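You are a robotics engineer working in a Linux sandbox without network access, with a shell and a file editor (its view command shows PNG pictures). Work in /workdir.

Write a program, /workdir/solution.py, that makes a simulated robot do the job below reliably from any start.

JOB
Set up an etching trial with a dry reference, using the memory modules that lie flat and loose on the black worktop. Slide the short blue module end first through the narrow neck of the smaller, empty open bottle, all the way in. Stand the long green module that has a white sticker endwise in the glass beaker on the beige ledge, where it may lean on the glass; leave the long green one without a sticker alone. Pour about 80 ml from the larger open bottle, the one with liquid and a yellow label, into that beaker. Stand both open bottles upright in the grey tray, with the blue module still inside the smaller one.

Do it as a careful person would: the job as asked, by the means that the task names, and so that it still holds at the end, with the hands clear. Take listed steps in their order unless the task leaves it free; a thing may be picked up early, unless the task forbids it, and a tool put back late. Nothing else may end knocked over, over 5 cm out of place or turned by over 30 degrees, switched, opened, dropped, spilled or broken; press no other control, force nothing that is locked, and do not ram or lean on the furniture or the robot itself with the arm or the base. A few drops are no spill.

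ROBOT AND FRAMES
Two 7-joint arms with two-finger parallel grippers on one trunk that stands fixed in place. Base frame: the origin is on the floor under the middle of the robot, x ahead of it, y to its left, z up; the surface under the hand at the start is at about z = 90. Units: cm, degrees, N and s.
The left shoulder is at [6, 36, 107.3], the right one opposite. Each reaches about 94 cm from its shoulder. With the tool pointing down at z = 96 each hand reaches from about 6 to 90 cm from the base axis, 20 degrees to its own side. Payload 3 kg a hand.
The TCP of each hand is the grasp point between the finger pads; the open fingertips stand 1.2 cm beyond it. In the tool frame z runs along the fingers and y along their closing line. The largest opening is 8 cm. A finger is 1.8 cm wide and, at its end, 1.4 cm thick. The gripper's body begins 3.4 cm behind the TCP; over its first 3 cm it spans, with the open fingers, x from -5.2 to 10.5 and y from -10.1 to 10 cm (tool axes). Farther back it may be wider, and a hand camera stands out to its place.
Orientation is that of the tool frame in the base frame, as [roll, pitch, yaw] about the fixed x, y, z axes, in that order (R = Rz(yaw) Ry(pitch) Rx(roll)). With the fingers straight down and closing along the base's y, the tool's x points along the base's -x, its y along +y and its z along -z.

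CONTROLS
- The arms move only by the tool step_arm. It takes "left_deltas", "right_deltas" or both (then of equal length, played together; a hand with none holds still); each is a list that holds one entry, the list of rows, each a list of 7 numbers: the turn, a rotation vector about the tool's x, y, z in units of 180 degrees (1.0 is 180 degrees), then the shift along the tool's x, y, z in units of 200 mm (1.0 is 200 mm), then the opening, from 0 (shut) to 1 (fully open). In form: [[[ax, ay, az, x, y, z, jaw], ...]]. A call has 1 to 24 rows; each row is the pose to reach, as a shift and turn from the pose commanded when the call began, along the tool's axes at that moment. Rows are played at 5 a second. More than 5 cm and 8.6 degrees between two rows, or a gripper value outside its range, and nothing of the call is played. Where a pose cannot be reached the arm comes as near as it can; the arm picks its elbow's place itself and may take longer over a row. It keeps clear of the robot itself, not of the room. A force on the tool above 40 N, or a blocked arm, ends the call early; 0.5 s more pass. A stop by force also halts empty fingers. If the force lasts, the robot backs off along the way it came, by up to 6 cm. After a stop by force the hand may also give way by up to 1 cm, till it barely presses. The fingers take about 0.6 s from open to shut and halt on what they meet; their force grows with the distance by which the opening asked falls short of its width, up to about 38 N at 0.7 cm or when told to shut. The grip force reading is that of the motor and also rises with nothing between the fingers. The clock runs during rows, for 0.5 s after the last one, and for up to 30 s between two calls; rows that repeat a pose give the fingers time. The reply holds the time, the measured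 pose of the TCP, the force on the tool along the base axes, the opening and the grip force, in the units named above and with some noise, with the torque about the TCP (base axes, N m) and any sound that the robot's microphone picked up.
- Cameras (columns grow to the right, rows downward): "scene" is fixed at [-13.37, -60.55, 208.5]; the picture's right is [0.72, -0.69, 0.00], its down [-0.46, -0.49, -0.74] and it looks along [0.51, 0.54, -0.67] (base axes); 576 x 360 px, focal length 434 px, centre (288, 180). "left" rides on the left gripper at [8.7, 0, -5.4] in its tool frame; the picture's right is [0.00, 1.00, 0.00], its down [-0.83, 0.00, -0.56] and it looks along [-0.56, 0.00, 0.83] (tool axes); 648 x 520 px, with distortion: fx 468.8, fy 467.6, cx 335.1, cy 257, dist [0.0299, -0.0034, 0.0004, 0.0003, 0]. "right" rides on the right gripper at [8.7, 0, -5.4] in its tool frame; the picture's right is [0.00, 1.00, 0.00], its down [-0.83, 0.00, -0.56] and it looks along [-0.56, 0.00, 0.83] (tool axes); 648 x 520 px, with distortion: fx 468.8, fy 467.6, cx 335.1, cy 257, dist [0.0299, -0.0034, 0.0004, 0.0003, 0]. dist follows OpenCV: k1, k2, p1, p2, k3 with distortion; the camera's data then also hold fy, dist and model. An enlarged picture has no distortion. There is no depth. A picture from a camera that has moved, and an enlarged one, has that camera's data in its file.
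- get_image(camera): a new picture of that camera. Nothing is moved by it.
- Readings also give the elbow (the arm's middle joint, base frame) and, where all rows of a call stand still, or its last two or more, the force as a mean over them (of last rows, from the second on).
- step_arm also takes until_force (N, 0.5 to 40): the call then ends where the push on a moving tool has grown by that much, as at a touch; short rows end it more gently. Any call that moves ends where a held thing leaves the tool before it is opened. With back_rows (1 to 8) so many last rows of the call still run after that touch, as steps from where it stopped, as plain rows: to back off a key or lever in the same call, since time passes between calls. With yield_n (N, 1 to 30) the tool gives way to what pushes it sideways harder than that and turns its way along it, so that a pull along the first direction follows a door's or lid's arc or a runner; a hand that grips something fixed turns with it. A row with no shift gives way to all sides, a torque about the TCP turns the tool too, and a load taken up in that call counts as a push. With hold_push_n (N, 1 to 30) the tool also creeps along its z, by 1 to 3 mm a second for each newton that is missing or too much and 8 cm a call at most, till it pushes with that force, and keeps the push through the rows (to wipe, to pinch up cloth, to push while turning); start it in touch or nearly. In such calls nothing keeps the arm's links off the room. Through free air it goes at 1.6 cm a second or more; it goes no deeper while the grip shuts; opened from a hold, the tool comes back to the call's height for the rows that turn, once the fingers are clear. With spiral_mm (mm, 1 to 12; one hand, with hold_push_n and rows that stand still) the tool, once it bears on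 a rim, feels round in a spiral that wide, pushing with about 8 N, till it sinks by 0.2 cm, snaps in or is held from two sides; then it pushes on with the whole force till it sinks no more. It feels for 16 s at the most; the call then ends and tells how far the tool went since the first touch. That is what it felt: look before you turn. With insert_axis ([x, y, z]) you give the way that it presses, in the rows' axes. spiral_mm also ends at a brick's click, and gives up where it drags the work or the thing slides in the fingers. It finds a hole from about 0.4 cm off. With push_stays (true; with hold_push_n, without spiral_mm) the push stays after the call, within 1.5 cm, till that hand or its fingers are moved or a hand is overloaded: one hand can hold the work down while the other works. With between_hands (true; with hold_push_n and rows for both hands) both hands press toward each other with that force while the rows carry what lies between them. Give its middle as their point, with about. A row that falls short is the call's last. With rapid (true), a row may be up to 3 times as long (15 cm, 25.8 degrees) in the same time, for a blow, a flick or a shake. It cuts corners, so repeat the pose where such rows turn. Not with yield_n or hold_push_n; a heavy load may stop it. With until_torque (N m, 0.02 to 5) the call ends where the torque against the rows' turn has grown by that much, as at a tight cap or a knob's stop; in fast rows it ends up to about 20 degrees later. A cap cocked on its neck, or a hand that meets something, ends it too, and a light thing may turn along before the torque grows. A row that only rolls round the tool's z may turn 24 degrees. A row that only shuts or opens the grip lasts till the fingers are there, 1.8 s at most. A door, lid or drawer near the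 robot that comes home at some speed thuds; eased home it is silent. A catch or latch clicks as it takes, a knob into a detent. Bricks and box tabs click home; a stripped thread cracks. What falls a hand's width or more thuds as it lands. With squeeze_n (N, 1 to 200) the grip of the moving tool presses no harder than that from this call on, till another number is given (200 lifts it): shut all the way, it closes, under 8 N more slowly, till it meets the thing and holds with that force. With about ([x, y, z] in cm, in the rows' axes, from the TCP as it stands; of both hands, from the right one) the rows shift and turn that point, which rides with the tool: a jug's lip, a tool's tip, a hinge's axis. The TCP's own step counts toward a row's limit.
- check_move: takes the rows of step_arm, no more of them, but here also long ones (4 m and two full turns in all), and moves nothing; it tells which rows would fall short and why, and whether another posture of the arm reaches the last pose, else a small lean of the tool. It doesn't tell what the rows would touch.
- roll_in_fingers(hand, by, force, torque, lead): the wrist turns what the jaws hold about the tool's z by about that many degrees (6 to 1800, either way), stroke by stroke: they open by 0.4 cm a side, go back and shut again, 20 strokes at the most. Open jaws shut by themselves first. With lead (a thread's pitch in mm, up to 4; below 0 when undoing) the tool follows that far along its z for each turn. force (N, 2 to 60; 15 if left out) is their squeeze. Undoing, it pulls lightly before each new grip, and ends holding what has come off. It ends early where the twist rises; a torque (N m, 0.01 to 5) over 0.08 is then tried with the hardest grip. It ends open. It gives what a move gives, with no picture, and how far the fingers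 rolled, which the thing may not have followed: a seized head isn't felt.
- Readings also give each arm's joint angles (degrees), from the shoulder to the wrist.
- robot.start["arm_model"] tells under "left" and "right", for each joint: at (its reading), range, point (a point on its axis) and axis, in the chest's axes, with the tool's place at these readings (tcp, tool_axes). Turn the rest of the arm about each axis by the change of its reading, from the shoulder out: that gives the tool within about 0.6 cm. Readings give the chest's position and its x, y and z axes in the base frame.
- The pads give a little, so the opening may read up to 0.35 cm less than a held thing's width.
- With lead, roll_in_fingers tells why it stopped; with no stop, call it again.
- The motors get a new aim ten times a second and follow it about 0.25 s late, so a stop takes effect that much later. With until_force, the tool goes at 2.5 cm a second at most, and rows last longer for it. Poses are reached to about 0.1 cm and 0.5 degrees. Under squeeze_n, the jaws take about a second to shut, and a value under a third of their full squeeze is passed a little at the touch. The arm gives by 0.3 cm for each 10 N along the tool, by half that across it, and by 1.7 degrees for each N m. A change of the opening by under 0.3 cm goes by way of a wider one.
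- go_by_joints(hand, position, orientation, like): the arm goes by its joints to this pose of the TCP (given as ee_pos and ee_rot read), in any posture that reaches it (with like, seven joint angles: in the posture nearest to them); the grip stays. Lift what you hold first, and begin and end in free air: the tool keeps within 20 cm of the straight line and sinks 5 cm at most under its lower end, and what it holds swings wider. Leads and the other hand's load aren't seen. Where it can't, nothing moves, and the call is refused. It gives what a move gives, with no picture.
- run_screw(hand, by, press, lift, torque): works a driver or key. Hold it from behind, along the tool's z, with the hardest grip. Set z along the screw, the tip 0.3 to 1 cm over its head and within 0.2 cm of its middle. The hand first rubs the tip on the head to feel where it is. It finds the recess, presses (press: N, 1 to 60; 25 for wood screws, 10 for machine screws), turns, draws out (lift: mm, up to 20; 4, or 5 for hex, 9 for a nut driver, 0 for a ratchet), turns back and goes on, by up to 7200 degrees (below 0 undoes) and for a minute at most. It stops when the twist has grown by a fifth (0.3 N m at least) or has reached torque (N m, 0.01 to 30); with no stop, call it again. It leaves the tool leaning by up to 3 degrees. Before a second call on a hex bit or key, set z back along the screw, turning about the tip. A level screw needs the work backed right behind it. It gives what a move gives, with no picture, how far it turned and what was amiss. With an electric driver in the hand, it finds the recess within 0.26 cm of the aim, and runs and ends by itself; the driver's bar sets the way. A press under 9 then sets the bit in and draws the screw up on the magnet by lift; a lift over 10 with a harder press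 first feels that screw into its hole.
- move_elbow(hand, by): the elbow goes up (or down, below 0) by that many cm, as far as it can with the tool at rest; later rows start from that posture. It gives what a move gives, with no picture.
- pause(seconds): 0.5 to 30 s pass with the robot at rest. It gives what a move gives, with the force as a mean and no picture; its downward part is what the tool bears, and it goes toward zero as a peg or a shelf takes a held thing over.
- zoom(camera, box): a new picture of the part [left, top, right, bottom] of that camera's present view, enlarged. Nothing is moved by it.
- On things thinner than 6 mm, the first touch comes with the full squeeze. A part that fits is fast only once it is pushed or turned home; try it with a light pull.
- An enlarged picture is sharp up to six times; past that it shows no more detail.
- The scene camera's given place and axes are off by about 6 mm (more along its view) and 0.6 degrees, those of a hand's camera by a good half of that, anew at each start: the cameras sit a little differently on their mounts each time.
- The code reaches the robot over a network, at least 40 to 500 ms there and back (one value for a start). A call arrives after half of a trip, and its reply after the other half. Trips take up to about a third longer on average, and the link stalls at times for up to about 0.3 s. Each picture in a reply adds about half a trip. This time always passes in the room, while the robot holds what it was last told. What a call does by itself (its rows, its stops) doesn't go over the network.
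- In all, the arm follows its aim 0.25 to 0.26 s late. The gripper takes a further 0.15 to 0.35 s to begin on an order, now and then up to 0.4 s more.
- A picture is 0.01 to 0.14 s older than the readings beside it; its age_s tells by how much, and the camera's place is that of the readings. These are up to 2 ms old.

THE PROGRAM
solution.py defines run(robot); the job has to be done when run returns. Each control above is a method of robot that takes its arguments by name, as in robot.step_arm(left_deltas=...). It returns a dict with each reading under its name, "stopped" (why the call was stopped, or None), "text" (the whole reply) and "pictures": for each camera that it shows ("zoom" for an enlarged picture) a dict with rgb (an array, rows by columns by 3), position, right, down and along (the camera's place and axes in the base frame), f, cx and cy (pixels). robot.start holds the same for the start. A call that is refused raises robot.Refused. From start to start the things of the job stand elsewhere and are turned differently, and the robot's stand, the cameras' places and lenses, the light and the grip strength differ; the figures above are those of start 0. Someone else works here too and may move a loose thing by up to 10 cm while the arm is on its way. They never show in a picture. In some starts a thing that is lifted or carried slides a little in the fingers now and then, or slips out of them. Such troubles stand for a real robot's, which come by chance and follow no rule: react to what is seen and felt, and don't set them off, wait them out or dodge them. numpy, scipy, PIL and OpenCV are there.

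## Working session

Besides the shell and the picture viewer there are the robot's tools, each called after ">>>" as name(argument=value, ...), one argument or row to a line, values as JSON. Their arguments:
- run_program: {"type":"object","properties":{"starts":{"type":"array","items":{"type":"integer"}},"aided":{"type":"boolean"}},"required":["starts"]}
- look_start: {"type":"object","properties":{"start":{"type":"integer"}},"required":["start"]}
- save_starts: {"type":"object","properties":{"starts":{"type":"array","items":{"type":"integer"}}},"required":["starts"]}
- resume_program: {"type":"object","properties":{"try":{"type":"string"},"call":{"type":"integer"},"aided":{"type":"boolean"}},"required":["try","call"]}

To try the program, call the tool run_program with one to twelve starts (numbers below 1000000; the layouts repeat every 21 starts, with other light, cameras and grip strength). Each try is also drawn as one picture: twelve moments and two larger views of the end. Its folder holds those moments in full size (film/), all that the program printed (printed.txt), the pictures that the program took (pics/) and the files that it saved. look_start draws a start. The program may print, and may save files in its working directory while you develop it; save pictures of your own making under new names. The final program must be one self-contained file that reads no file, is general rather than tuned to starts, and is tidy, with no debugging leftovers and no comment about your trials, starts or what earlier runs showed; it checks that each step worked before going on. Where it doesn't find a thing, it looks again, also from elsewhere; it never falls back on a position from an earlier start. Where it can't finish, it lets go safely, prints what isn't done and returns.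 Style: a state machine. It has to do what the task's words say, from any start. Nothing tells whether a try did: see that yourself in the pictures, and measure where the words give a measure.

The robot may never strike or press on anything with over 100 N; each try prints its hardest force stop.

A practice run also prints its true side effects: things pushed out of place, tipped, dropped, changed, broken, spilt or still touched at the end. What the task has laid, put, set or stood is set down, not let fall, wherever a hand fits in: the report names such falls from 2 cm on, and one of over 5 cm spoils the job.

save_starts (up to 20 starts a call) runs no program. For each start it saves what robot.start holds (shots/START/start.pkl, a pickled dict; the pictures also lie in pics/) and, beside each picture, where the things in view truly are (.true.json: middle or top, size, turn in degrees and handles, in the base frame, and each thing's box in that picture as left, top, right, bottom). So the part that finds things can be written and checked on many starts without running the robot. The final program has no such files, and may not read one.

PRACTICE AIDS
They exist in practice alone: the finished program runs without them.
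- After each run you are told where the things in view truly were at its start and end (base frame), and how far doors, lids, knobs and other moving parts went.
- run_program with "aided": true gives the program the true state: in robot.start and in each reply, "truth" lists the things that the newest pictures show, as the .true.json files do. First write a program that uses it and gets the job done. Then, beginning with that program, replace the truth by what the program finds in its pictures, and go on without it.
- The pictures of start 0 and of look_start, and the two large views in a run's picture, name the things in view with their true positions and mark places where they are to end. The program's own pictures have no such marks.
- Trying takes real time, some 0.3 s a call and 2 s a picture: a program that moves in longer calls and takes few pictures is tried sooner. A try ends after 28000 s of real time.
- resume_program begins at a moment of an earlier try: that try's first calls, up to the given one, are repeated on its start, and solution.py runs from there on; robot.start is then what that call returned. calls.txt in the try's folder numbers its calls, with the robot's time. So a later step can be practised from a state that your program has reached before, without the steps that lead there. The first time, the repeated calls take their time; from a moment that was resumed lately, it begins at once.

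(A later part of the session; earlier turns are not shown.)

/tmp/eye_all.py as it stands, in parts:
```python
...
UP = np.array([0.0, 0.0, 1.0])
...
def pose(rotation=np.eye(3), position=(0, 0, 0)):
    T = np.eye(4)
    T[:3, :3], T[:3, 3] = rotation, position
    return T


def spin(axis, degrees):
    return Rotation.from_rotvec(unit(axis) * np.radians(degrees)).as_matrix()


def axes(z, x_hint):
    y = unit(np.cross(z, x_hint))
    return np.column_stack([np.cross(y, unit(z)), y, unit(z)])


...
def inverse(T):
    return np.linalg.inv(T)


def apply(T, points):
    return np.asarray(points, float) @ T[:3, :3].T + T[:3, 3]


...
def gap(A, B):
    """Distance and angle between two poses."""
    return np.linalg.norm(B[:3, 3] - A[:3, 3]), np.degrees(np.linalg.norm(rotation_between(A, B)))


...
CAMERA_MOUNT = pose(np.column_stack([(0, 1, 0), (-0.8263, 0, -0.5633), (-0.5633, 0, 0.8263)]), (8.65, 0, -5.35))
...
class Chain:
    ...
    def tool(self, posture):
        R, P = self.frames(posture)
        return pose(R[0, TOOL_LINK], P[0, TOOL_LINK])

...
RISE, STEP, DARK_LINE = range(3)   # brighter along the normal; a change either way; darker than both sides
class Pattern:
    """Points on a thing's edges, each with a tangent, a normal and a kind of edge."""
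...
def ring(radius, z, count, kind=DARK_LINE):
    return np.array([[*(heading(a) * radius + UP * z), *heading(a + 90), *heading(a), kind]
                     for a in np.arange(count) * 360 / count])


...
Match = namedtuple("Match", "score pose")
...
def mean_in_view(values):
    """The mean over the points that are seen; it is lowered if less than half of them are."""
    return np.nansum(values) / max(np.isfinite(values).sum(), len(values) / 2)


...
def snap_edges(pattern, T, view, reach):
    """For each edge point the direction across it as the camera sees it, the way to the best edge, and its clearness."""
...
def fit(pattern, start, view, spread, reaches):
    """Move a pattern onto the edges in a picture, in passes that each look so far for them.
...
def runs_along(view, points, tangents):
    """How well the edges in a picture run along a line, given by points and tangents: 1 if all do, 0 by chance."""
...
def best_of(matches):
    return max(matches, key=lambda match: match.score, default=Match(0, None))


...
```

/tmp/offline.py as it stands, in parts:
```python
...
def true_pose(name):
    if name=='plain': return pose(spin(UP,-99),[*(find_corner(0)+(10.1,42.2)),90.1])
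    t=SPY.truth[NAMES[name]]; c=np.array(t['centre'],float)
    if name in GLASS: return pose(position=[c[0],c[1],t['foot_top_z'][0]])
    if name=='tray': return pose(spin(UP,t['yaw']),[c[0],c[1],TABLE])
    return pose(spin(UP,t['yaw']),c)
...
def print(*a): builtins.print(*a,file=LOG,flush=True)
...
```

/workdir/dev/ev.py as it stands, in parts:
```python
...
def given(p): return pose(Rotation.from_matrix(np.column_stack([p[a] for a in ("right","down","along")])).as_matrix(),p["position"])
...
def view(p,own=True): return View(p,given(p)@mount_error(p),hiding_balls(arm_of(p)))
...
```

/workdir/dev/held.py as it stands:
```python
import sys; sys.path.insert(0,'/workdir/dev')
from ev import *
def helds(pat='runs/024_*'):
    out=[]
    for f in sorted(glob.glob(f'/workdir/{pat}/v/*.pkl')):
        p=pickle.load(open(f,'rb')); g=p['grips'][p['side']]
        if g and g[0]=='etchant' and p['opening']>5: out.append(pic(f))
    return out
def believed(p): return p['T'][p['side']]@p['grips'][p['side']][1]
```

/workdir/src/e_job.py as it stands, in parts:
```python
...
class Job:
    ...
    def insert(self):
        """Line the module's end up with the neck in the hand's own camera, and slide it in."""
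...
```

```bash
cd /workdir; cat > /tmp/t.py <<'E'
import sys; sys.path.insert(0,'dev')
from held import *
BODY_GRASP=7.0
H=13.7-BODY_GRASP
def follow_bottle(view, tool, expected, r,w,c,cut):
    rows=ring(r,H,72); rows=rows[rows[:,0]<cut]
    RIM=Pattern([rows],w,c)
    hold = pose(axes(expected[:3, 2], tool[:3, 2]), apply(expected, UP * BODY_GRASP))
    starts = np.array([hold @ pose(spin((0, 1, 0), swing)) @ pose(position=-UP * slide)
              for swing, slide in product(np.arange(-22, 16,2), np.arange(-0.4, 3, 0.3))])
    ms=sorted((fit(RIM,T,view,(0.15,0.15,0.3,0.3,2,0),(0.25,0.15,0.08)) for T in starts),key=lambda m:-m.score)
    score,T=ms[0]; far=[m.score for m in ms if gap(m.pose@pose(position=UP*H),T@pose(position=UP*H))[0]>0.5][0]
    return score,far,apply(inverse(hold)@T,UP*H)-UP*H,hold
if __name__=='__main__':
  for p in helds(sys.argv[1])[::int(sys.argv[2])]:
    v=view(p); tool=given(p)@inverse(CAMERA_MOUNT); B=tool@p['grips'][p['side']][1]; t=p['truth']['etchant bottle'];  line=p['file'][23:32]
    for cfg in ((1.92,0.18,1.0,0.8),(1.92,0.18,0.7,9)):
        t0=time.time(); s,far,d,hold=follow_bottle(v,tool,B,*cfg)
        if 'offset' in p['file']: d=d-(apply(inverse(hold),true_pose(p,'etchant')[:3,3]+UP*13.7)-UP*H)
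        line+=' | %.2f %.2f  %5.2f %5.2f %5.2f'%(s,far,*d)
    print(line,'%.1f'%(time.time()-t0))
E
OMP_NUM_THREADS=1 timeout 550 python -u /tmp/t.py 'runs/024_*' 1 > /tmp/a.txt & OMP_NUM_THREADS=1 timeout 550 python -u /tmp/t.py 'runs/025_*' 1; wait; cat /tmp/a.txt
```

```text
239/v/027 | 0.69 0.47   0.11  0.05 -0.18 | 0.53 0.47   0.10  0.05 -0.18 5.3
239/v/029 | 0.73 0.40   0.13  0.04 -0.09 | 0.63 0.49   0.13  0.03 -0.11 4.9
239/v/031 | 0.69 0.45   0.11  0.03 -0.14 | 0.68 0.45   0.10  0.04 -0.11 4.7
239/v/033 | 0.59 0.44   0.10  0.03 -0.17 | 0.77 0.48   0.11  0.03 -0.16 4.9
239/v/035 | 0.67 0.40   0.10  0.04 -0.19 | 0.89 0.54   0.10  0.04 -0.20 5.5
239/v/037 | 0.74 0.51   0.28  0.04 -0.17 | 0.93 0.72   0.28  0.04 -0.17 4.9
239/v/039 | 0.62 0.45   0.42  0.03 -0.13 | 0.93 0.70   0.14  0.03 -0.07 4.3
239/v/041 | 0.45 0.37   0.66  0.01 -2.80 | 0.54 0.53   0.52 -0.00 -2.86 5.8
239/v/043 | 0.35 0.31   1.30 -0.01 -2.78 | 0.78 0.56   0.18  0.03 -0.15 4.4
239/v/045 | 0.33 0.30   0.93  0.03 -0.35 | 0.89 0.61   0.23  0.02 -0.13 4.1
239/v/047 | 0.37 0.26   0.48  0.02 -0.27 | 0.92 0.53   0.20  0.02 -0.15 4.5
239/v/049 | 0.85 0.41   0.12  0.04 -0.14 | 0.70 0.44   0.11  0.04 -0.13 4.0
239/v/051 | 0.78 0.42   0.09  0.04 -0.13 | 0.65 0.43   0.09  0.03 -0.12 5.0
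239/v/053 | 0.79 0.42   0.09  0.03 -0.11 | 0.63 0.46   0.10  0.03 -0.13 4.9
302/v/026 | 0.77 0.48   0.02 -0.04 -0.14 | 0.65 0.48   0.02 -0.04 -0.12 4.5
302/v/028 | 0.78 0.49   0.03 -0.03 -0.13 | 0.70 0.49   0.03 -0.04 -0.16 3.6
302/v/030 | 0.75 0.49   0.04 -0.05 -0.16 | 0.80 0.42   0.03 -0.06 -0.13 2.7
302/v/032 | 0.69 0.42   0.04 -0.06 -0.19 | 0.86 0.49   0.04 -0.06 -0.15 4.0
302/v/034 | 0.74 0.38   0.03 -0.06 -0.23 | 0.99 0.40   0.03 -0.06 -0.27 4.0
302/v/036 | 0.71 0.46   0.11 -0.04 -0.13 | 0.92 0.68   0.10 -0.04 -0.13 3.2
302/v/038 | 0.70 0.42   0.25 -0.04 -0.09 | 0.91 0.68   0.25 -0.05 -0.10 4.1
302/v/040 | 0.41 0.40   0.49 -0.11 -2.83 | 0.60 0.56   0.02 -0.08 -0.05 3.7
302/v/042 | 0.40 0.33   1.22 -0.10 -2.67 | 0.92 0.60   0.11 -0.08 -0.17 3.6
302/v/044 | 0.44 0.30   0.47 -0.06 -0.26 | 0.92 0.57   0.21 -0.05 -0.16 4.2
302/v/046 | 0.45 0.31   0.24 -0.07 -0.21 | 0.89 0.55   0.17 -0.07 -0.22 4.3
302/v/048 | 0.77 0.40   0.02 -0.03 -0.13 | 0.70 0.41   0.04 -0.04 -0.08 4.4
302/v/050 | 0.79 0.40   0.02 -0.03 -0.12 | 0.66 0.44   0.03 -0.04 -0.08 4.3
302/v/052 | 0.81 0.49   0.06 -0.04 -0.11 | 0.65 0.42   0.07 -0.04 -0.09 4.5
304/v/026 | 0.84 0.41   0.11 -0.01 -0.15 | 0.62 0.35   0.11 -0.01 -0.14 4.5
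304/v/028 | 0.82 0.41   0.13 -0.01 -0.14 | 0.70 0.35   0.13 -0.01 -0.14 3.7
304/v/030 | 0.81 0.40   0.11 -0.02 -0.16 | 0.73 0.35   0.11 -0.01 -0.13 3.0
304/v/032 | 0.75 0.38   0.12 -0.02 -0.19 | 0.78 0.43   0.07 -0.01 -0.16 4.0
304/v/034 | 0.67 0.31   0.06 -0.04 -0.26 | 0.80 0.47   0.07 -0.04 -0.26 2.5
304/v/036 | 0.70 0.46   0.17 -0.01 -0.18 | 0.88 0.63   0.14 -0.00 -0.18 2.5
304/v/038 | 0.74 0.42   0.25 -0.01 -0.14 | 0.89 0.57   0.29 -0.01 -0.15 2.8
304/v/040 | 0.88 0.56   0.17 -0.01 -0.11 | 0.73 0.53   0.17 -0.01 -0.10 2.6
304/v/042 | 0.58 0.48   1.12 -0.02 -2.80 | 0.98 0.75   0.34 -0.02 -0.15 3.3
304/v/044 | 0.52 0.51   1.14 -0.03 -2.73 | 0.85 0.63   0.13 -0.01 -0.15 3.0
304/v/046 | 0.47 0.35   0.26 -0.03 -0.12 | 0.86 0.60   0.25 -0.02 -0.16 2.8
304/v/048 | 0.79 0.45   0.12 -0.02 -0.14 | 0.70 0.34   0.13 -0.02 -0.13 2.5
304/v/050 | 0.60 0.41   0.09 -0.01 -0.18 | 0.52 0.33   0.10 -0.01 -0.15 2.7
304/v/052 | 0.47 0.26   0.13 -0.01 -0.16 | 0.42 0.34   0.13 -0.03 -0.07 3.1
307/v/027 | 0.30 0.30   0.04 -0.04 -0.18 | 0.45 0.42  -0.27 -0.06 -3.07 3.0
307/v/029 | 0.52 0.50   0.25 -0.29 -0.57 | 0.35 0.34   0.01 -0.08 -0.11 3.1
307/v/031 | 0.61 0.42   0.24 -0.07 -0.07 | 0.53 0.36   0.14 -0.06 -0.06 3.2
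307/v/033 | 0.61 0.37   0.22 -0.08 -0.09 | 0.58 0.39   0.16 -0.07 -0.08 3.3
307/v/035 | 0.63 0.37   0.18 -0.05 -0.13 | 0.68 0.31   0.17 -0.05 -0.13 4.7
307/v/037 | 0.45 0.35   0.24 -0.04 -0.09 | 0.76 0.64   0.17 -0.03 -0.07 4.2
307/v/039 | 0.42 0.41   0.51 -0.45 -0.85 | 0.69 0.48   0.17 -0.05 -0.11 3.9
307/v/041 | 0.22 0.20   0.67  0.13 -2.53 | 0.38 0.32   0.44 -0.04 -2.98 3.4
307/v/043 | 0.28 0.26   1.54 -0.08 -0.70 | 0.58 0.58   0.06 -0.01 -0.05 3.5
307/v/045 | 0.36 0.31   0.96 -0.21 -0.89 | 0.73 0.63   0.11 -0.02 -0.14 3.8
307/v/047 | 0.25 0.15   0.92  0.00 -0.49 | 0.55 0.45   0.14 -0.04 -0.14 3.9
307/v/049 | 0.61 0.35   0.02 -0.04 -0.13 | 0.54 0.32  -0.01 -0.03 -0.11 3.7
307/v/051 | 0.53 0.31  -0.01 -0.07 -0.15 | 0.50 0.28   0.02 -0.08 -0.10 3.5
307/v/053 | 0.42 0.32   0.06 -0.08 -0.11 | 0.46 0.40   0.06 -0.07 -0.06 2.9
125/v/027 | 0.72 0.40  -0.03  0.03 -0.06 | 0.57 0.44  -0.03  0.03 -0.03 4.8
125/v/035 | 0.69 0.44  -0.03  0.03  0.00 | 0.56 0.47  -0.05  0.04 -0.02 4.6
125/v/038 | 0.61 0.36   0.43  0.02 -0.10 | 0.57 0.46   0.36 -0.06  0.23 3.9
125/v/041 | 0.68 0.32   0.74  0.02 -0.13 | 0.57 0.41   0.75  0.01 -0.14 4.6
125/v/045 | 0.73 0.40   0.77  0.02 -0.13 | 0.65 0.42   0.76  0.02 -0.11 5.6
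125/v/049 | 0.75 0.43   0.77  0.02 -0.12 | 0.61 0.38   0.78  0.01 -0.12 5.8
125/v/053 | 0.82 0.49   0.45  0.02 -0.10 | 0.62 0.42   0.45  0.02 -0.08 4.6
125/v/057 | 0.82 0.37   0.44  0.02 -0.09 | 0.63 0.44   0.44  0.02 -0.06 5.5
125/v/068 | 0.73 0.40   0.27  0.02 -0.09 | 0.62 0.43   0.27  0.02 -0.06 4.7
125/v/071 | 0.55 0.40   0.26  0.02 -0.10 | 0.49 0.40   0.26  0.03 -0.07 3.4
125/v/074 | 0.55 0.33   0.26  0.03 -0.11 | 0.56 0.39   0.26  0.04 -0.08 4.5
231/v/029 | 0.63 0.47  -0.08  0.01 -0.01 | 0.51 0.48  -0.23 -0.20  0.37 3.5
231/v/033 | 0.61 0.45  -0.08  0.01 -0.02 | 0.51 0.46  -0.24 -0.20  0.37 5.1
231/v/036 | 0.61 0.50  -0.08  0.02 -0.10 | 0.50 0.44  -0.06 -0.04  0.19 5.6
231/v/039 | 0.61 0.45  -0.07  0.02 -0.01 | 0.49 0.44  -0.08  0.02 -0.14 4.9
231/v/043 | 0.71 0.48  -0.06  0.03  0.00 | 0.59 0.45  -0.07  0.03  0.01 4.2
231/v/047 | 0.72 0.40  -0.06  0.02 -0.01 | 0.59 0.45  -0.06  0.03 -0.01 2.7
231/v/051 | 0.80 0.45  -0.06  0.03 -0.06 | 0.62 0.36  -0.06  0.03 -0.05 3.7
231/v/055 | 0.77 0.45  -0.06  0.03 -0.04 | 0.64 0.43  -0.06  0.03 -0.02 4.8
231/v/061 | 0.62 0.48  -0.08  0.03 -0.11 | 0.49 0.41  -0.07  0.03 -0.10 3.2
231/v/064 | 0.57 0.41  -0.09  0.02 -0.09 | 0.48 0.41  -0.09  0.02 -0.06 2.5
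231/v/067 | 0.63 0.40   0.17  0.00 -0.06 | 0.56 0.40   0.18  0.01 -0.05 3.7
251/v/028 | 0.59 0.34   0.07  0.00 -0.05 | 0.56 0.45   0.05  0.02  0.06 3.9
251/v/035 | 0.59 0.34   0.07  0.00 -0.05 | 0.56 0.46   0.05  0.02  0.06 4.4
251/v/038 | 0.65 0.39   0.08  0.02 -0.10 | 0.56 0.40   0.05  0.05  0.19 4.6
251/v/041 | 0.76 0.39   0.09  0.00 -0.01 | 0.63 0.41   0.08  0.00  0.03 4.3
251/v/045 | 0.82 0.40   0.10  0.00 -0.00 | 0.67 0.41   0.10  0.00  0.02 4.4
251/v/049 | 0.90 0.37   0.10  0.00  0.00 | 0.64 0.45   0.10  0.00  0.00 4.3
251/v/053 | 0.87 0.38   0.10  0.00  0.00 | 0.64 0.39   0.10  0.00  0.02 3.5
251/v/057 | 0.87 0.39   0.10  0.00 -0.00 | 0.66 0.42   0.09  0.00  0.03 3.8
251/v/068 | 0.71 0.34   0.08  0.00 -0.01 | 0.62 0.40   0.08  0.01  0.03 3.4
251/v/071 | 0.53 0.37   0.07  0.02 -0.02 | 0.47 0.47  -0.22  0.03 -3.06 3.7
251/v/074 | 0.47 0.34   0.07  0.01 -0.02 | 0.47 0.33   0.08  0.02 -0.01 3.2
```

```bash
cd /workdir; cat > /tmp/t.py <<'E'
import sys; sys.path.insert(0,'dev')
from held import *
BODY_GRASP=7.0
H=13.7-BODY_GRASP
RIM=Pattern([ring(radius, H, 48, STEP) for radius in (1.78,2.04)], 0.04, 0.25)
rows=ring(1.92,H,72); BAND=Pattern([rows[rows[:,0]<0.8]],0.18,0.7)
def ra(view,T): return runs_along(view, apply(T, RIM.points), RIM.tangents @ T[:3, :3].T)
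def follow_bottle(view, hold):
    starts = [hold @ pose(spin((0, 1, 0), swing)) @ pose(position=-UP * slide)
              for swing, slide in product(np.arange(-9, 10,1), np.arange(-0.3, 1.3, 0.15))]
    starts.sort(key=lambda T:-ra(view,T))
    out=[]
    for T in starts[:8]:
        s,T=fit(RIM,T,view,(0.15,0.1,0.2,0.3,1.5,0),(0.12,0.08,0.05))
        r=ra(view,T); b=mean_in_view(snap_edges(BAND,T,view,0.08)[2])
        out.append((r+b,s,r,b,T))
    return max(out,key=lambda o:o[0])
if __name__=='__main__':
  rng=np.random.default_rng(0)
  for p in helds(sys.argv[1])[::int(sys.argv[2])]:
    v=view(p); tool=given(p)@inverse(CAMERA_MOUNT); B=tool@p['grips'][p['side']][1]; line=p['file'][23:32]
    hold = pose(axes(B[:3, 2], tool[:3, 2]), apply(B, UP * BODY_GRASP)); holds=[hold]; ref=apply(hold,UP*H)
    if 'offset' in p['file']:
        Tt=true_pose(p,'etchant'); ref=Tt[:3,3]+UP*13.7
        holds=[pose(axes(UP,tool[:3,2]),Tt[:3,3]+UP*7)@pose(spin((0,1,0),rng.uniform(-6,6)))@pose(position=UP*rng.uniform(0,.7)),hold]
    for h in holds:
        t0=time.time(); _,s,r,b,T=follow_bottle(v,h); d=(apply(T,UP*H)-ref)@h[:3,:3]
        line+=' | fit %.2f run %.2f band %.2f sum %.2f  %5.2f %5.2f %5.2f %s'%(s,r,b,(r+b)/2,*d,'BAD' if np.linalg.norm(d)>.45 and 'offset' in p['file'] else '   ')
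    print(line,'%.1f'%(time.time()-t0))
E
OMP_NUM_THREADS=1 timeout 550 python -u /tmp/t.py 'runs/024_*' 1 > /tmp/a.txt & OMP_NUM_THREADS=1 timeout 550 python -u /tmp/t.py 'runs/025_*' 1; wait; cat /tmp/a.txt
```

```text
239/v/027 | fit 0.88 run 0.77 band 0.77 sum 0.77  -0.00  0.01 -0.00     | fit 0.86 run 0.77 band 0.84 sum 0.81   0.03  0.05 -0.05     0.7
239/v/029 | fit 0.91 run 0.82 band 0.92 sum 0.87   0.14  0.04 -0.09     | fit 0.93 run 0.85 band 0.91 sum 0.88   0.07  0.04 -0.06     0.6
239/v/031 | fit 0.88 run 0.84 band 0.84 sum 0.84   0.14  0.04 -0.06     | fit 0.88 run 0.83 band 0.80 sum 0.82   0.15  0.08 -0.06     0.4
239/v/033 | fit 0.89 run 0.89 band 0.77 sum 0.83   0.15  0.01 -0.14     | fit 0.66 run 0.53 band 0.09 sum 0.31  -0.40  0.07  0.57 BAD 0.7
239/v/035 | fit 0.88 run 0.93 band 0.82 sum 0.88   0.17  0.01 -0.21     | fit 0.33 run 0.18 band 0.23 sum 0.21  -0.87  0.09  2.06 BAD 0.6
239/v/037 | fit 0.90 run 0.91 band 0.83 sum 0.87   0.26  0.00 -0.18     | fit 0.43 run 0.42 band 0.01 sum 0.22   0.02  0.05  0.57 BAD 0.6
239/v/039 | fit 0.90 run 0.95 band 0.70 sum 0.82   0.30  0.01 -0.11     | fit 0.82 run 0.93 band 0.61 sum 0.77   0.15  0.08 -0.05     0.6
239/v/041 | fit 0.85 run 0.91 band 0.37 sum 0.64   0.27 -0.00 -0.10     | fit 0.90 run 0.91 band 0.33 sum 0.62   0.32  0.06 -0.08     0.4
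239/v/043 | fit 0.75 run 0.81 band 0.04 sum 0.43   0.72 -0.00 -0.81 BAD | fit 0.70 run 0.70 band 0.17 sum 0.43   1.38  0.04 -1.01 BAD 0.6
239/v/045 | fit 0.75 run 0.91 band 0.22 sum 0.57   0.22  0.02 -0.29     | fit 0.49 run 0.39 band 0.32 sum 0.36   1.02  0.09 -0.27 BAD 0.5
239/v/047 | fit 0.81 run 0.96 band 0.43 sum 0.69   0.17 -0.03 -0.33     | fit 0.38 run 0.24 band 0.07 sum 0.16   0.80  0.09  1.97 BAD 0.7
239/v/049 | fit 0.93 run 0.87 band 0.96 sum 0.91   0.09  0.04 -0.03     | fit 0.55 run 0.41 band 0.10 sum 0.25  -1.37  0.09  0.98 BAD 0.6
239/v/051 | fit 0.91 run 0.79 band 0.92 sum 0.86   0.07  0.04 -0.04     | fit 0.91 run 0.79 band 0.92 sum 0.86   0.09  0.04 -0.06     0.5
239/v/053 | fit 0.85 run 0.80 band 0.94 sum 0.87   0.12  0.03 -0.09     | fit 0.96 run 0.81 band 0.93 sum 0.87   0.10  0.05 -0.11     0.8
302/v/026 | fit 0.90 run 0.78 band 0.92 sum 0.85   0.08 -0.02 -0.06     | fit 0.86 run 0.80 band 0.92 sum 0.86  -0.04 -0.07 -0.11     0.5
302/v/028 | fit 0.91 run 0.85 band 0.90 sum 0.88  -0.03 -0.01 -0.05     | fit 0.93 run 0.86 band 0.91 sum 0.88  -0.04 -0.01 -0.08     0.5
302/v/030 | fit 0.93 run 0.88 band 0.94 sum 0.91   0.07 -0.02 -0.08     | fit 0.80 run 0.73 band 0.62 sum 0.67  -0.00 -0.17  0.14     0.5
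302/v/032 | fit 0.92 run 0.90 band 0.89 sum 0.90   0.09 -0.02 -0.08     | fit 0.53 run 0.53 band 0.38 sum 0.45   0.02 -0.02  0.65 BAD 0.6
302/v/034 | fit 0.93 run 0.97 band 0.95 sum 0.96   0.06 -0.01 -0.09     | fit 0.46 run 0.32 band 0.21 sum 0.26  -0.14 -0.21  1.39 BAD 0.6
302/v/036 | fit 0.78 run 0.95 band 0.82 sum 0.88   0.04 -0.03  0.04     | fit 0.54 run 0.44 band 0.29 sum 0.37  -0.05 -0.13  0.60 BAD 0.7
302/v/038 | fit 0.91 run 0.93 band 0.80 sum 0.87   0.24 -0.03 -0.14     | fit 0.82 run 0.93 band 0.76 sum 0.85   0.09 -0.12 -0.09     0.7
302/v/040 | fit 0.87 run 0.90 band 0.46 sum 0.68   0.19 -0.03 -0.03     | fit 0.83 run 0.91 band 0.44 sum 0.68   0.12 -0.09 -0.05     0.5
302/v/042 | fit 0.76 run 0.92 band 0.36 sum 0.64   0.19 -0.03 -0.31     | fit 0.57 run 0.55 band 0.25 sum 0.40   1.36 -0.18 -0.99 BAD 0.6
302/v/044 | fit 0.84 run 0.91 band 0.46 sum 0.68   0.14 -0.01 -0.20     | fit 0.37 run 0.23 band 0.26 sum 0.24   0.97 -0.12  0.26 BAD 0.7
302/v/046 | fit 0.84 run 0.94 band 0.51 sum 0.73  -0.01 -0.09 -0.33     | fit 0.37 run 0.24 band 0.06 sum 0.15   0.56 -0.06  2.28 BAD 0.8
302/v/048 | fit 0.94 run 0.85 band 0.93 sum 0.89   0.03 -0.03 -0.08     | fit 0.69 run 0.54 band 0.27 sum 0.40  -0.85 -0.10  0.58 BAD 0.8
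302/v/050 | fit 0.95 run 0.80 band 0.93 sum 0.86   0.02 -0.02 -0.02     | fit 0.94 run 0.80 band 0.93 sum 0.86   0.02 -0.03 -0.03     0.6
302/v/052 | fit 0.92 run 0.79 band 0.94 sum 0.87   0.04 -0.04 -0.03     | fit 0.73 run 0.65 band 0.59 sum 0.62   0.11 -0.20 -0.22     0.6
304/v/026 | fit 0.82 run 0.74 band 0.92 sum 0.83   0.11 -0.01 -0.04     | fit 0.83 run 0.76 band 0.92 sum 0.84   0.03 -0.03 -0.05     0.6
304/v/028 | fit 0.91 run 0.85 band 0.93 sum 0.89   0.12 -0.01 -0.05     | fit 0.92 run 0.84 band 0.92 sum 0.88   0.16 -0.05 -0.13     0.6
304/v/030 | fit 0.91 run 0.82 band 0.93 sum 0.88   0.13  0.00 -0.11     | fit 0.93 run 0.83 band 0.93 sum 0.88   0.12 -0.01 -0.01     0.6
304/v/032 | fit 0.91 run 0.83 band 0.90 sum 0.87   0.12 -0.00 -0.11     | fit 0.58 run 0.43 band 0.04 sum 0.24  -0.36 -0.07  0.55 BAD 0.6
304/v/034 | fit 0.86 run 0.94 band 0.83 sum 0.88   0.10 -0.01 -0.15     | fit 0.41 run 0.25 band 0.06 sum 0.16  -0.37  0.02  2.84 BAD 0.5
304/v/036 | fit 0.89 run 0.89 band 0.86 sum 0.87   0.04 -0.00 -0.11     | fit 0.50 run 0.54 band 0.10 sum 0.32   0.06 -0.06  0.47 BAD 0.6
304/v/038 | fit 0.83 run 0.95 band 0.91 sum 0.93   0.20 -0.01 -0.19     | fit 0.81 run 0.94 band 0.91 sum 0.92   0.24 -0.02 -0.05     0.5
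304/v/040 | fit 0.87 run 0.90 band 0.99 sum 0.95   0.19  0.00 -0.10     | fit 0.89 run 0.88 band 0.99 sum 0.93   0.15 -0.08 -0.06     0.6
304/v/042 | fit 0.96 run 0.97 band 0.48 sum 0.72   0.25 -0.01 -0.18     | fit 0.66 run 0.65 band 0.11 sum 0.38   1.44  0.13 -1.26 BAD 0.8
304/v/044 | fit 0.98 run 0.91 band 0.54 sum 0.73   0.12 -0.01 -0.22     | fit 0.40 run 0.21 band 0.22 sum 0.22   0.90 -0.12  0.14 BAD 0.6
304/v/046 | fit 0.63 run 0.93 band 0.58 sum 0.75   0.13 -0.01 -0.30     | fit 0.33 run 0.16 band 0.13 sum 0.15   0.84 -0.05  1.99 BAD 0.7
304/v/048 | fit 0.87 run 0.82 band 0.95 sum 0.88   0.07 -0.02 -0.03     | fit 0.47 run 0.34 band 0.42 sum 0.38  -0.06  0.02  0.89 BAD 0.7
304/v/050 | fit 0.85 run 0.70 band 0.75 sum 0.72   0.11 -0.01 -0.07     | fit 0.87 run 0.72 band 0.74 sum 0.73   0.06 -0.02 -0.04     0.6
304/v/052 | fit 0.95 run 0.79 band 0.56 sum 0.67   0.10 -0.02 -0.00     | fit 0.99 run 0.78 band 0.56 sum 0.67   0.10 -0.02 -0.09     0.5
307/v/027 | fit 0.95 run 0.67 band 0.32 sum 0.49  -0.00 -0.04 -0.01     | fit 0.96 run 0.68 band 0.39 sum 0.54   0.02 -0.06 -0.03     0.6
307/v/029 | fit 0.90 run 0.76 band 0.57 sum 0.67   0.01 -0.04 -0.03     | fit 0.83 run 0.68 band 0.50 sum 0.59   0.18 -0.16 -0.20     0.9
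307/v/031 | fit 0.83 run 0.79 band 0.71 sum 0.75   0.14 -0.02 -0.04     | fit 0.84 run 0.80 band 0.73 sum 0.77   0.13 -0.07  0.05     0.5
307/v/033 | fit 0.89 run 0.77 band 0.77 sum 0.77   0.18 -0.04 -0.06     | fit 0.55 run 0.48 band 0.10 sum 0.29  -0.49  0.02  0.73 BAD 0.7
307/v/035 | fit 0.86 run 0.82 band 0.81 sum 0.82   0.01 -0.04 -0.02     | fit 0.52 run 0.25 band 0.07 sum 0.16  -0.09 -0.02  1.91 BAD 0.9
307/v/037 | fit 0.98 run 0.92 band 0.54 sum 0.73   0.07 -0.02 -0.05     | fit 0.37 run 0.30 band 0.05 sum 0.18   0.24 -0.11  1.47 BAD 0.7
307/v/039 | fit 0.88 run 0.84 band 0.53 sum 0.69   0.26 -0.02 -0.18     | fit 0.94 run 0.86 band 0.47 sum 0.67   0.14 -0.11 -0.10     0.5
307/v/041 | fit 0.71 run 0.72 band 0.03 sum 0.37   0.60 -0.00 -0.26 BAD | fit 0.69 run 0.72 band 0.01 sum 0.37   0.53  0.02 -0.20 BAD 0.6
307/v/043 | fit 0.79 run 0.83 band 0.02 sum 0.43   0.51  0.05 -1.06 BAD | fit 0.70 run 0.67 band 0.16 sum 0.41   1.41 -0.05 -1.03 BAD 0.5
307/v/045 | fit 0.74 run 0.77 band 0.36 sum 0.57   0.42  0.01 -0.51 BAD | fit 0.40 run 0.32 band 0.06 sum 0.19   1.44 -0.29  1.45 BAD 0.8
307/v/047 | fit 0.88 run 0.83 band 0.20 sum 0.51   0.35  0.01 -0.79 BAD | fit 0.44 run 0.24 band 0.16 sum 0.20   1.42  0.02  2.05 BAD 0.8
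307/v/049 | fit 0.94 run 0.82 band 0.75 sum 0.78   0.03 -0.04 -0.04     | fit 0.66 run 0.50 band 0.10 sum 0.30  -1.19 -0.01  0.71 BAD 0.7
307/v/051 | fit 0.93 run 0.66 band 0.58 sum 0.62  -0.01 -0.05 -0.02     | fit 0.92 run 0.65 band 0.59 sum 0.62  -0.03 -0.04 -0.03     0.6
307/v/053 | fit 0.81 run 0.65 band 0.55 sum 0.60   0.01 -0.04 -0.07     | fit 0.94 run 0.66 band 0.57 sum 0.62   0.06 -0.09 -0.06     0.6
125/v/027 | fit 0.90 run 0.71 band 0.86 sum 0.78  -0.10  0.03  0.05     0.8
125/v/035 | fit 0.95 run 0.72 band 0.83 sum 0.77  -0.09  0.03  0.05     0.5
125/v/038 | fit 0.96 run 0.84 band 0.78 sum 0.81   0.40  0.02 -0.02     0.6
125/v/041 | fit 0.87 run 0.69 band 0.86 sum 0.78   0.71  0.01 -0.02     0.5
125/v/045 | fit 0.83 run 0.70 band 0.92 sum 0.81   0.72  0.02 -0.07     0.6
125/v/049 | fit 0.91 run 0.74 band 0.92 sum 0.83   0.73  0.01 -0.07     0.5
125/v/053 | fit 0.75 run 0.66 band 0.93 sum 0.80   0.36 -0.00  0.01     0.6
125/v/057 | fit 0.79 run 0.65 band 0.91 sum 0.78   0.37  0.01  0.00     0.7
125/v/068 | fit 0.85 run 0.68 band 0.92 sum 0.80   0.27  0.04 -0.01     0.7
125/v/071 | fit 0.79 run 0.67 band 0.70 sum 0.68   0.26  0.03 -0.03     0.8
125/v/074 | fit 0.78 run 0.69 band 0.67 sum 0.68   0.26  0.03 -0.02     0.7
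231/v/029 | fit 0.95 run 0.84 band 0.74 sum 0.79  -0.05  0.01  0.04     0.7
231/v/033 | fit 0.95 run 0.84 band 0.72 sum 0.78  -0.05  0.01  0.05     0.7
231/v/036 | fit 0.96 run 0.80 band 0.74 sum 0.77  -0.05  0.02  0.03     0.7
231/v/039 | fit 0.93 run 0.74 band 0.74 sum 0.74  -0.03  0.01  0.09     0.7
231/v/043 | fit 0.92 run 0.76 band 0.86 sum 0.81  -0.07  0.02  0.06     0.7
231/v/047 | fit 0.88 run 0.70 band 0.88 sum 0.79  -0.11  0.01  0.06     0.7
231/v/051 | fit 0.81 run 0.66 band 0.95 sum 0.80  -0.13  0.02  0.01     0.7
231/v/055 | fit 0.91 run 0.72 band 0.88 sum 0.80  -0.04  0.01  0.02     0.7
231/v/061 | fit 0.96 run 0.71 band 0.73 sum 0.72  -0.10  0.02  0.05     0.7
231/v/064 | fit 0.94 run 0.70 band 0.74 sum 0.72  -0.03  0.02 -0.01     0.7
231/v/067 | fit 0.89 run 0.76 band 0.82 sum 0.79   0.19  0.01  0.01     0.6
251/v/028 | fit 0.96 run 0.77 band 0.71 sum 0.74   0.04  0.01  0.07     0.6
251/v/035 | fit 0.96 run 0.77 band 0.71 sum 0.74   0.04  0.01  0.07     0.7
251/v/038 | fit 0.95 run 0.86 band 0.82 sum 0.84   0.03 -0.00  0.06     0.6
251/v/041 | fit 0.93 run 0.75 band 0.92 sum 0.83   0.05  0.00  0.06     0.7
251/v/045 | fit 0.88 run 0.74 band 0.96 sum 0.85   0.06 -0.01  0.04     0.7
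251/v/049 | fit 0.90 run 0.74 band 0.97 sum 0.85   0.06  0.01  0.03     0.6
251/v/053 | fit 0.88 run 0.72 band 0.93 sum 0.82   0.03  0.01  0.02     0.6
251/v/057 | fit 0.87 run 0.73 band 0.92 sum 0.83   0.06 -0.01  0.07     0.6
251/v/068 | fit 0.94 run 0.72 band 0.89 sum 0.80   0.05  0.01  0.06     0.6
251/v/071 | fit 0.97 run 0.79 band 0.67 sum 0.73   0.04  0.01  0.06     0.6
251/v/074 | fit 0.94 run 0.75 band 0.58 sum 0.66   0.04 -0.00  0.11     0.5
```

```bash
cd /workdir; cat > /tmp/t.py <<'E'
import sys; sys.path.insert(0,'dev')
from held import *
BODY_GRASP=7.0
H=13.7-BODY_GRASP
RIM=Pattern([ring(radius, H, 48, STEP) for radius in (1.78,2.04)], 0.04, 0.25)
BAND=Pattern([ring(1.92,H,72)[13:-12]],0.18,0.7)
def ra(view,T): return runs_along(view, apply(T, RIM.points), RIM.tangents @ T[:3, :3].T)
def follow_bottle(view, hold):
    starts = [hold @ pose(spin((0, 1, 0), swing)) @ pose(position=-UP * slide)
              for swing, slide in product(np.arange(-9, 9.1,.75), np.arange(-0.3, 1.3, 0.1))]
    score,T=best_of(Match((ra(view,T)+mean_in_view(snap_edges(BAND,T,view,0.1)[2]))/2,T) for T in starts)
    return score,fit(BAND,T,view,(0.15,0.1,0.2,0.3,1,0),(0.15,0.1,0.08)).pose
if __name__=='__main__':
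  rng=np.random.default_rng(0)
  for p in helds(sys.argv[1])[::int(sys.argv[2])]:
    v=view(p); tool=given(p)@inverse(CAMERA_MOUNT); B=tool@p['grips'][p['side']][1]; line=p['file'][23:32]
    hold = pose(axes(B[:3, 2], tool[:3, 2]), apply(B, UP * BODY_GRASP)); holds=[hold]; ref=apply(hold,UP*H)
    if 'offset' in p['file']:
        Tt=true_pose(p,'etchant'); ref=Tt[:3,3]+UP*13.7
        holds=[pose(axes(UP,tool[:3,2]),Tt[:3,3]+UP*7)@pose(spin((0,1,0),rng.uniform(-6,6)))@pose(position=UP*rng.uniform(0,.7)),hold]
    for h in holds:
        t0=time.time(); s,T=follow_bottle(v,h); d=(apply(T,UP*H)-ref)@h[:3,:3]
        line+=' | %.2f  %5.2f %5.2f %5.2f %s'%(s,*d,'BAD' if np.linalg.norm(d)>.45 and 'offset' in p['file'] else '   ')
    print(line,'moved %.2f'%np.linalg.norm(apply(T,UP*H)-apply(hold,UP*H)),'%.1fs'%(time.time()-t0))
E
OMP_NUM_THREADS=1 timeout 550 python -u /tmp/t.py 'runs/024_*' 1 > /tmp/a.txt & OMP_NUM_THREADS=1 timeout 550 python -u /tmp/t.py 'runs/025_*' 1; wait; cat /tmp/a.txt
```

```text
239/v/027 | 0.78   0.10  0.04 -0.10     | 0.78   0.10  0.04 -0.11     moved 0.10 1.8s
239/v/029 | 0.86   0.13  0.04 -0.13     | 0.87   0.13  0.03 -0.12     moved 0.62 2.0s
239/v/031 | 0.85   0.13  0.03 -0.13     | 0.72   0.11  0.03 -0.14     moved 1.35 2.1s
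239/v/033 | 0.83   0.12  0.03 -0.15     | 0.32   0.08 -0.00  0.83 BAD moved 1.06 2.1s
239/v/035 | 0.87   0.16  0.04 -0.16     | 0.22  -0.94  0.17  1.80 BAD moved 1.45 1.6s
239/v/037 | 0.89   0.16  0.05 -0.16     | 0.24   0.56  0.13  1.29 BAD moved 0.70 1.7s
239/v/039 | 0.85   0.20  0.03 -0.09     | 0.67   0.22  0.03 -0.07     moved 1.23 1.9s
239/v/041 | 0.65   0.23  0.05 -0.15     | 0.61   0.29  0.09 -0.18     moved 1.03 1.7s
239/v/043 | 0.53   0.37  0.06 -0.33 BAD | 0.46   1.33  0.07 -1.04 BAD moved 1.55 1.9s
239/v/045 | 0.62   0.24  0.02 -0.28     | 0.32   0.60  0.02 -0.23 BAD moved 1.88 2.0s
239/v/047 | 0.74   0.16  0.02 -0.25     | 0.20   1.08  0.12  2.23 BAD moved 0.62 2.0s
239/v/049 | 0.90   0.13  0.04 -0.11     | 0.33   0.11  0.05 -0.03     moved 2.14 2.0s
239/v/051 | 0.84   0.10  0.04 -0.10     | 0.84   0.09  0.03 -0.12     moved 1.18 1.9s
239/v/053 | 0.86   0.12  0.03 -0.08     | 0.84   0.09  0.03 -0.10     moved 0.89 2.0s
302/v/026 | 0.87   0.03 -0.03 -0.09     | 0.81   0.03 -0.03 -0.09     moved 0.10 1.8s
302/v/028 | 0.88   0.03 -0.02 -0.12     | 0.88   0.03 -0.02 -0.12     moved 0.64 2.1s
302/v/030 | 0.90   0.02 -0.05 -0.15     | 0.62   0.03 -0.05 -0.12     moved 1.42 2.3s
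302/v/032 | 0.90   0.04 -0.06 -0.15     | 0.43   0.01 -0.07  0.09     moved 1.87 2.0s
302/v/034 | 0.95   0.08 -0.05 -0.16     | 0.26  -0.28 -0.34  1.09 BAD moved 1.63 2.0s
302/v/036 | 0.89   0.10 -0.04 -0.13     | 0.26  -0.03 -0.18  0.34     moved 1.86 2.1s
302/v/038 | 0.88   0.13 -0.04 -0.10     | 0.84   0.14 -0.04 -0.08     moved 1.36 2.2s
302/v/040 | 0.68   0.17 -0.06 -0.05     | 0.70   0.15 -0.06 -0.04     moved 1.03 1.8s
302/v/042 | 0.66   0.16 -0.06 -0.20     | 0.44   1.44 -0.17 -0.98 BAD moved 1.48 2.0s
302/v/044 | 0.73   0.15 -0.04 -0.22     | 0.27   0.37 -0.05 -0.18     moved 2.10 2.0s
302/v/046 | 0.77   0.06 -0.06 -0.22     | 0.16   0.78  0.00  2.56 BAD moved 0.80 2.0s
302/v/048 | 0.88   0.05 -0.03 -0.09     | 0.39  -1.04 -0.22  0.71 BAD moved 1.21 2.2s
302/v/050 | 0.86   0.04 -0.03 -0.08     | 0.86   0.03 -0.04 -0.09     moved 1.29 1.7s
302/v/052 | 0.87   0.06 -0.04 -0.07     | 0.55   0.06 -0.04 -0.10     moved 0.93 1.6s
304/v/026 | 0.82   0.10 -0.01 -0.12     | 0.81   0.11 -0.01 -0.11     moved 0.09 1.6s
304/v/028 | 0.88   0.11 -0.02 -0.12     | 0.75   0.13 -0.01 -0.12     moved 0.75 1.8s
304/v/030 | 0.88   0.10 -0.02 -0.14     | 0.88   0.11 -0.02 -0.14     moved 1.26 1.9s
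304/v/032 | 0.87   0.10 -0.02 -0.20     | 0.30   0.03 -0.07  0.26     moved 1.73 2.4s
304/v/034 | 0.89   0.08 -0.04 -0.19     | 0.16  -0.40 -0.04  2.95 BAD moved 0.70 1.6s
304/v/036 | 0.89   0.14 -0.00 -0.20     | 0.25   0.27 -0.01  0.41 BAD moved 1.62 1.4s
304/v/038 | 0.93   0.17 -0.02 -0.17     | 0.93   0.20 -0.02 -0.14     moved 1.28 1.2s
304/v/040 | 0.94   0.21 -0.02 -0.11     | 0.64   0.22 -0.01 -0.09     moved 1.01 1.5s
304/v/042 | 0.74   0.19 -0.02 -0.14     | 0.39   1.65 -0.00 -0.98 BAD moved 1.22 1.7s
304/v/044 | 0.73   0.15 -0.00 -0.21     | 0.18   0.61 -0.02 -0.13 BAD moved 1.82 1.8s
304/v/046 | 0.79   0.12 -0.02 -0.15     | 0.15   0.86 -0.06  2.10 BAD moved 0.71 1.9s
304/v/048 | 0.88   0.14 -0.02 -0.09     | 0.37  -0.03 -0.02  0.58 BAD moved 1.55 1.8s
304/v/050 | 0.72   0.12 -0.01 -0.12     | 0.73   0.10 -0.02 -0.14     moved 1.34 1.8s
304/v/052 | 0.67   0.14 -0.01 -0.12     | 0.67   0.14 -0.01 -0.15     moved 0.93 1.8s
307/v/027 | 0.52   0.09 -0.08 -0.10     | 0.52   0.10 -0.09 -0.09     moved 0.07 1.7s
307/v/029 | 0.66   0.10 -0.04 -0.05     | 0.56   0.31 -0.27 -0.42 BAD moved 1.04 1.8s
307/v/031 | 0.75   0.13 -0.06 -0.07     | 0.76   0.14 -0.06 -0.06     moved 1.34 2.2s
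307/v/033 | 0.77   0.12 -0.07 -0.07     | 0.26  -0.41 -0.00  0.75 BAD moved 1.48 3.0s
307/v/035 | 0.83   0.09 -0.05 -0.14     | 0.20  -0.19  0.00  2.14 BAD moved 0.65 2.6s
307/v/037 | 0.76   0.08 -0.03 -0.07     | 0.20   0.64 -0.10  2.03 BAD moved 0.12 2.4s
307/v/039 | 0.69   0.17 -0.05 -0.16     | 0.64   0.12 -0.05 -0.10     moved 1.45 2.1s
307/v/041 | 0.38   0.48 -0.02 -0.14 BAD | 0.37   0.44 -0.03 -0.10 BAD moved 0.75 2.3s
307/v/043 | 0.45   0.65 -0.04 -0.61 BAD | 0.45   1.38 -0.07 -0.80 BAD moved 1.34 2.2s
307/v/045 | 0.61   0.36 -0.00 -0.35 BAD | 0.21   0.74 -0.22  0.13 BAD moved 1.63 2.2s
307/v/047 | 0.58   0.52  0.00 -0.76 BAD | 0.20   1.43  0.04  2.13 BAD moved 0.17 2.4s
307/v/049 | 0.77   0.03 -0.04 -0.10     | 0.31  -0.08 -0.01  0.56 BAD moved 1.63 2.5s
307/v/051 | 0.61  -0.01 -0.06 -0.07     | 0.61   0.01 -0.08 -0.11     moved 1.33 2.3s
307/v/053 | 0.60   0.05 -0.06 -0.07     | 0.55   0.05 -0.08 -0.09     moved 0.95 2.2s
125/v/027 | 0.77  -0.03  0.03  0.00     moved 0.04 2.0s
125/v/035 | 0.76  -0.03  0.03  0.02     moved 0.05 2.1s
125/v/038 | 0.78   0.43  0.02 -0.07     moved 0.44 1.9s
125/v/041 | 0.76   0.75  0.02 -0.12     moved 0.76 2.2s
125/v/045 | 0.80   0.76  0.02 -0.12     moved 0.77 2.2s
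125/v/049 | 0.81   0.76  0.02 -0.12     moved 0.77 2.3s
125/v/053 | 0.77   0.44  0.02 -0.09     moved 0.45 2.3s
125/v/057 | 0.76   0.43  0.02 -0.08     moved 0.44 2.1s
125/v/068 | 0.79   0.26  0.02 -0.08     moved 0.27 2.1s
125/v/071 | 0.66   0.25  0.02 -0.10     moved 0.27 1.8s
125/v/074 | 0.67   0.25  0.03 -0.09     moved 0.27 1.5s
231/v/029 | 0.80  -0.08  0.02  0.01     moved 0.08 1.8s
231/v/033 | 0.79  -0.08  0.02  0.01     moved 0.08 1.9s
231/v/036 | 0.78  -0.07  0.02 -0.01     moved 0.07 2.2s
231/v/039 | 0.72  -0.07  0.02 -0.00     moved 0.07 1.9s
231/v/043 | 0.81  -0.04  0.03  0.01     moved 0.05 1.9s
231/v/047 | 0.77  -0.05  0.03 -0.00     moved 0.06 2.0s
231/v/051 | 0.78  -0.04  0.03 -0.01     moved 0.05 2.2s
231/v/055 | 0.80  -0.05  0.03 -0.01     moved 0.06 2.0s
231/v/061 | 0.70  -0.07  0.03 -0.01     moved 0.08 2.2s
231/v/064 | 0.71  -0.07  0.02 -0.00     moved 0.07 2.0s
231/v/067 | 0.77   0.17  0.00 -0.06     moved 0.18 1.9s
251/v/028 | 0.74   0.04  0.04  0.09     moved 0.11 2.0s
251/v/035 | 0.74   0.04  0.04  0.10     moved 0.11 2.0s
251/v/038 | 0.82   0.05  0.02  0.05     moved 0.08 2.0s
251/v/041 | 0.83   0.08  0.00  0.04     moved 0.09 1.8s
251/v/045 | 0.83   0.09  0.01  0.02     moved 0.09 2.1s
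251/v/049 | 0.84   0.09  0.00  0.02     moved 0.10 2.1s
251/v/053 | 0.81   0.09  0.00  0.02     moved 0.10 2.2s
251/v/057 | 0.82   0.09  0.01  0.02     moved 0.09 1.8s
251/v/068 | 0.80   0.08  0.01  0.03     moved 0.08 1.9s
251/v/071 | 0.71   0.07  0.02 -0.01     moved 0.07 1.8s
251/v/074 | 0.67   0.08  0.02 -0.05     moved 0.09 1.9s
```

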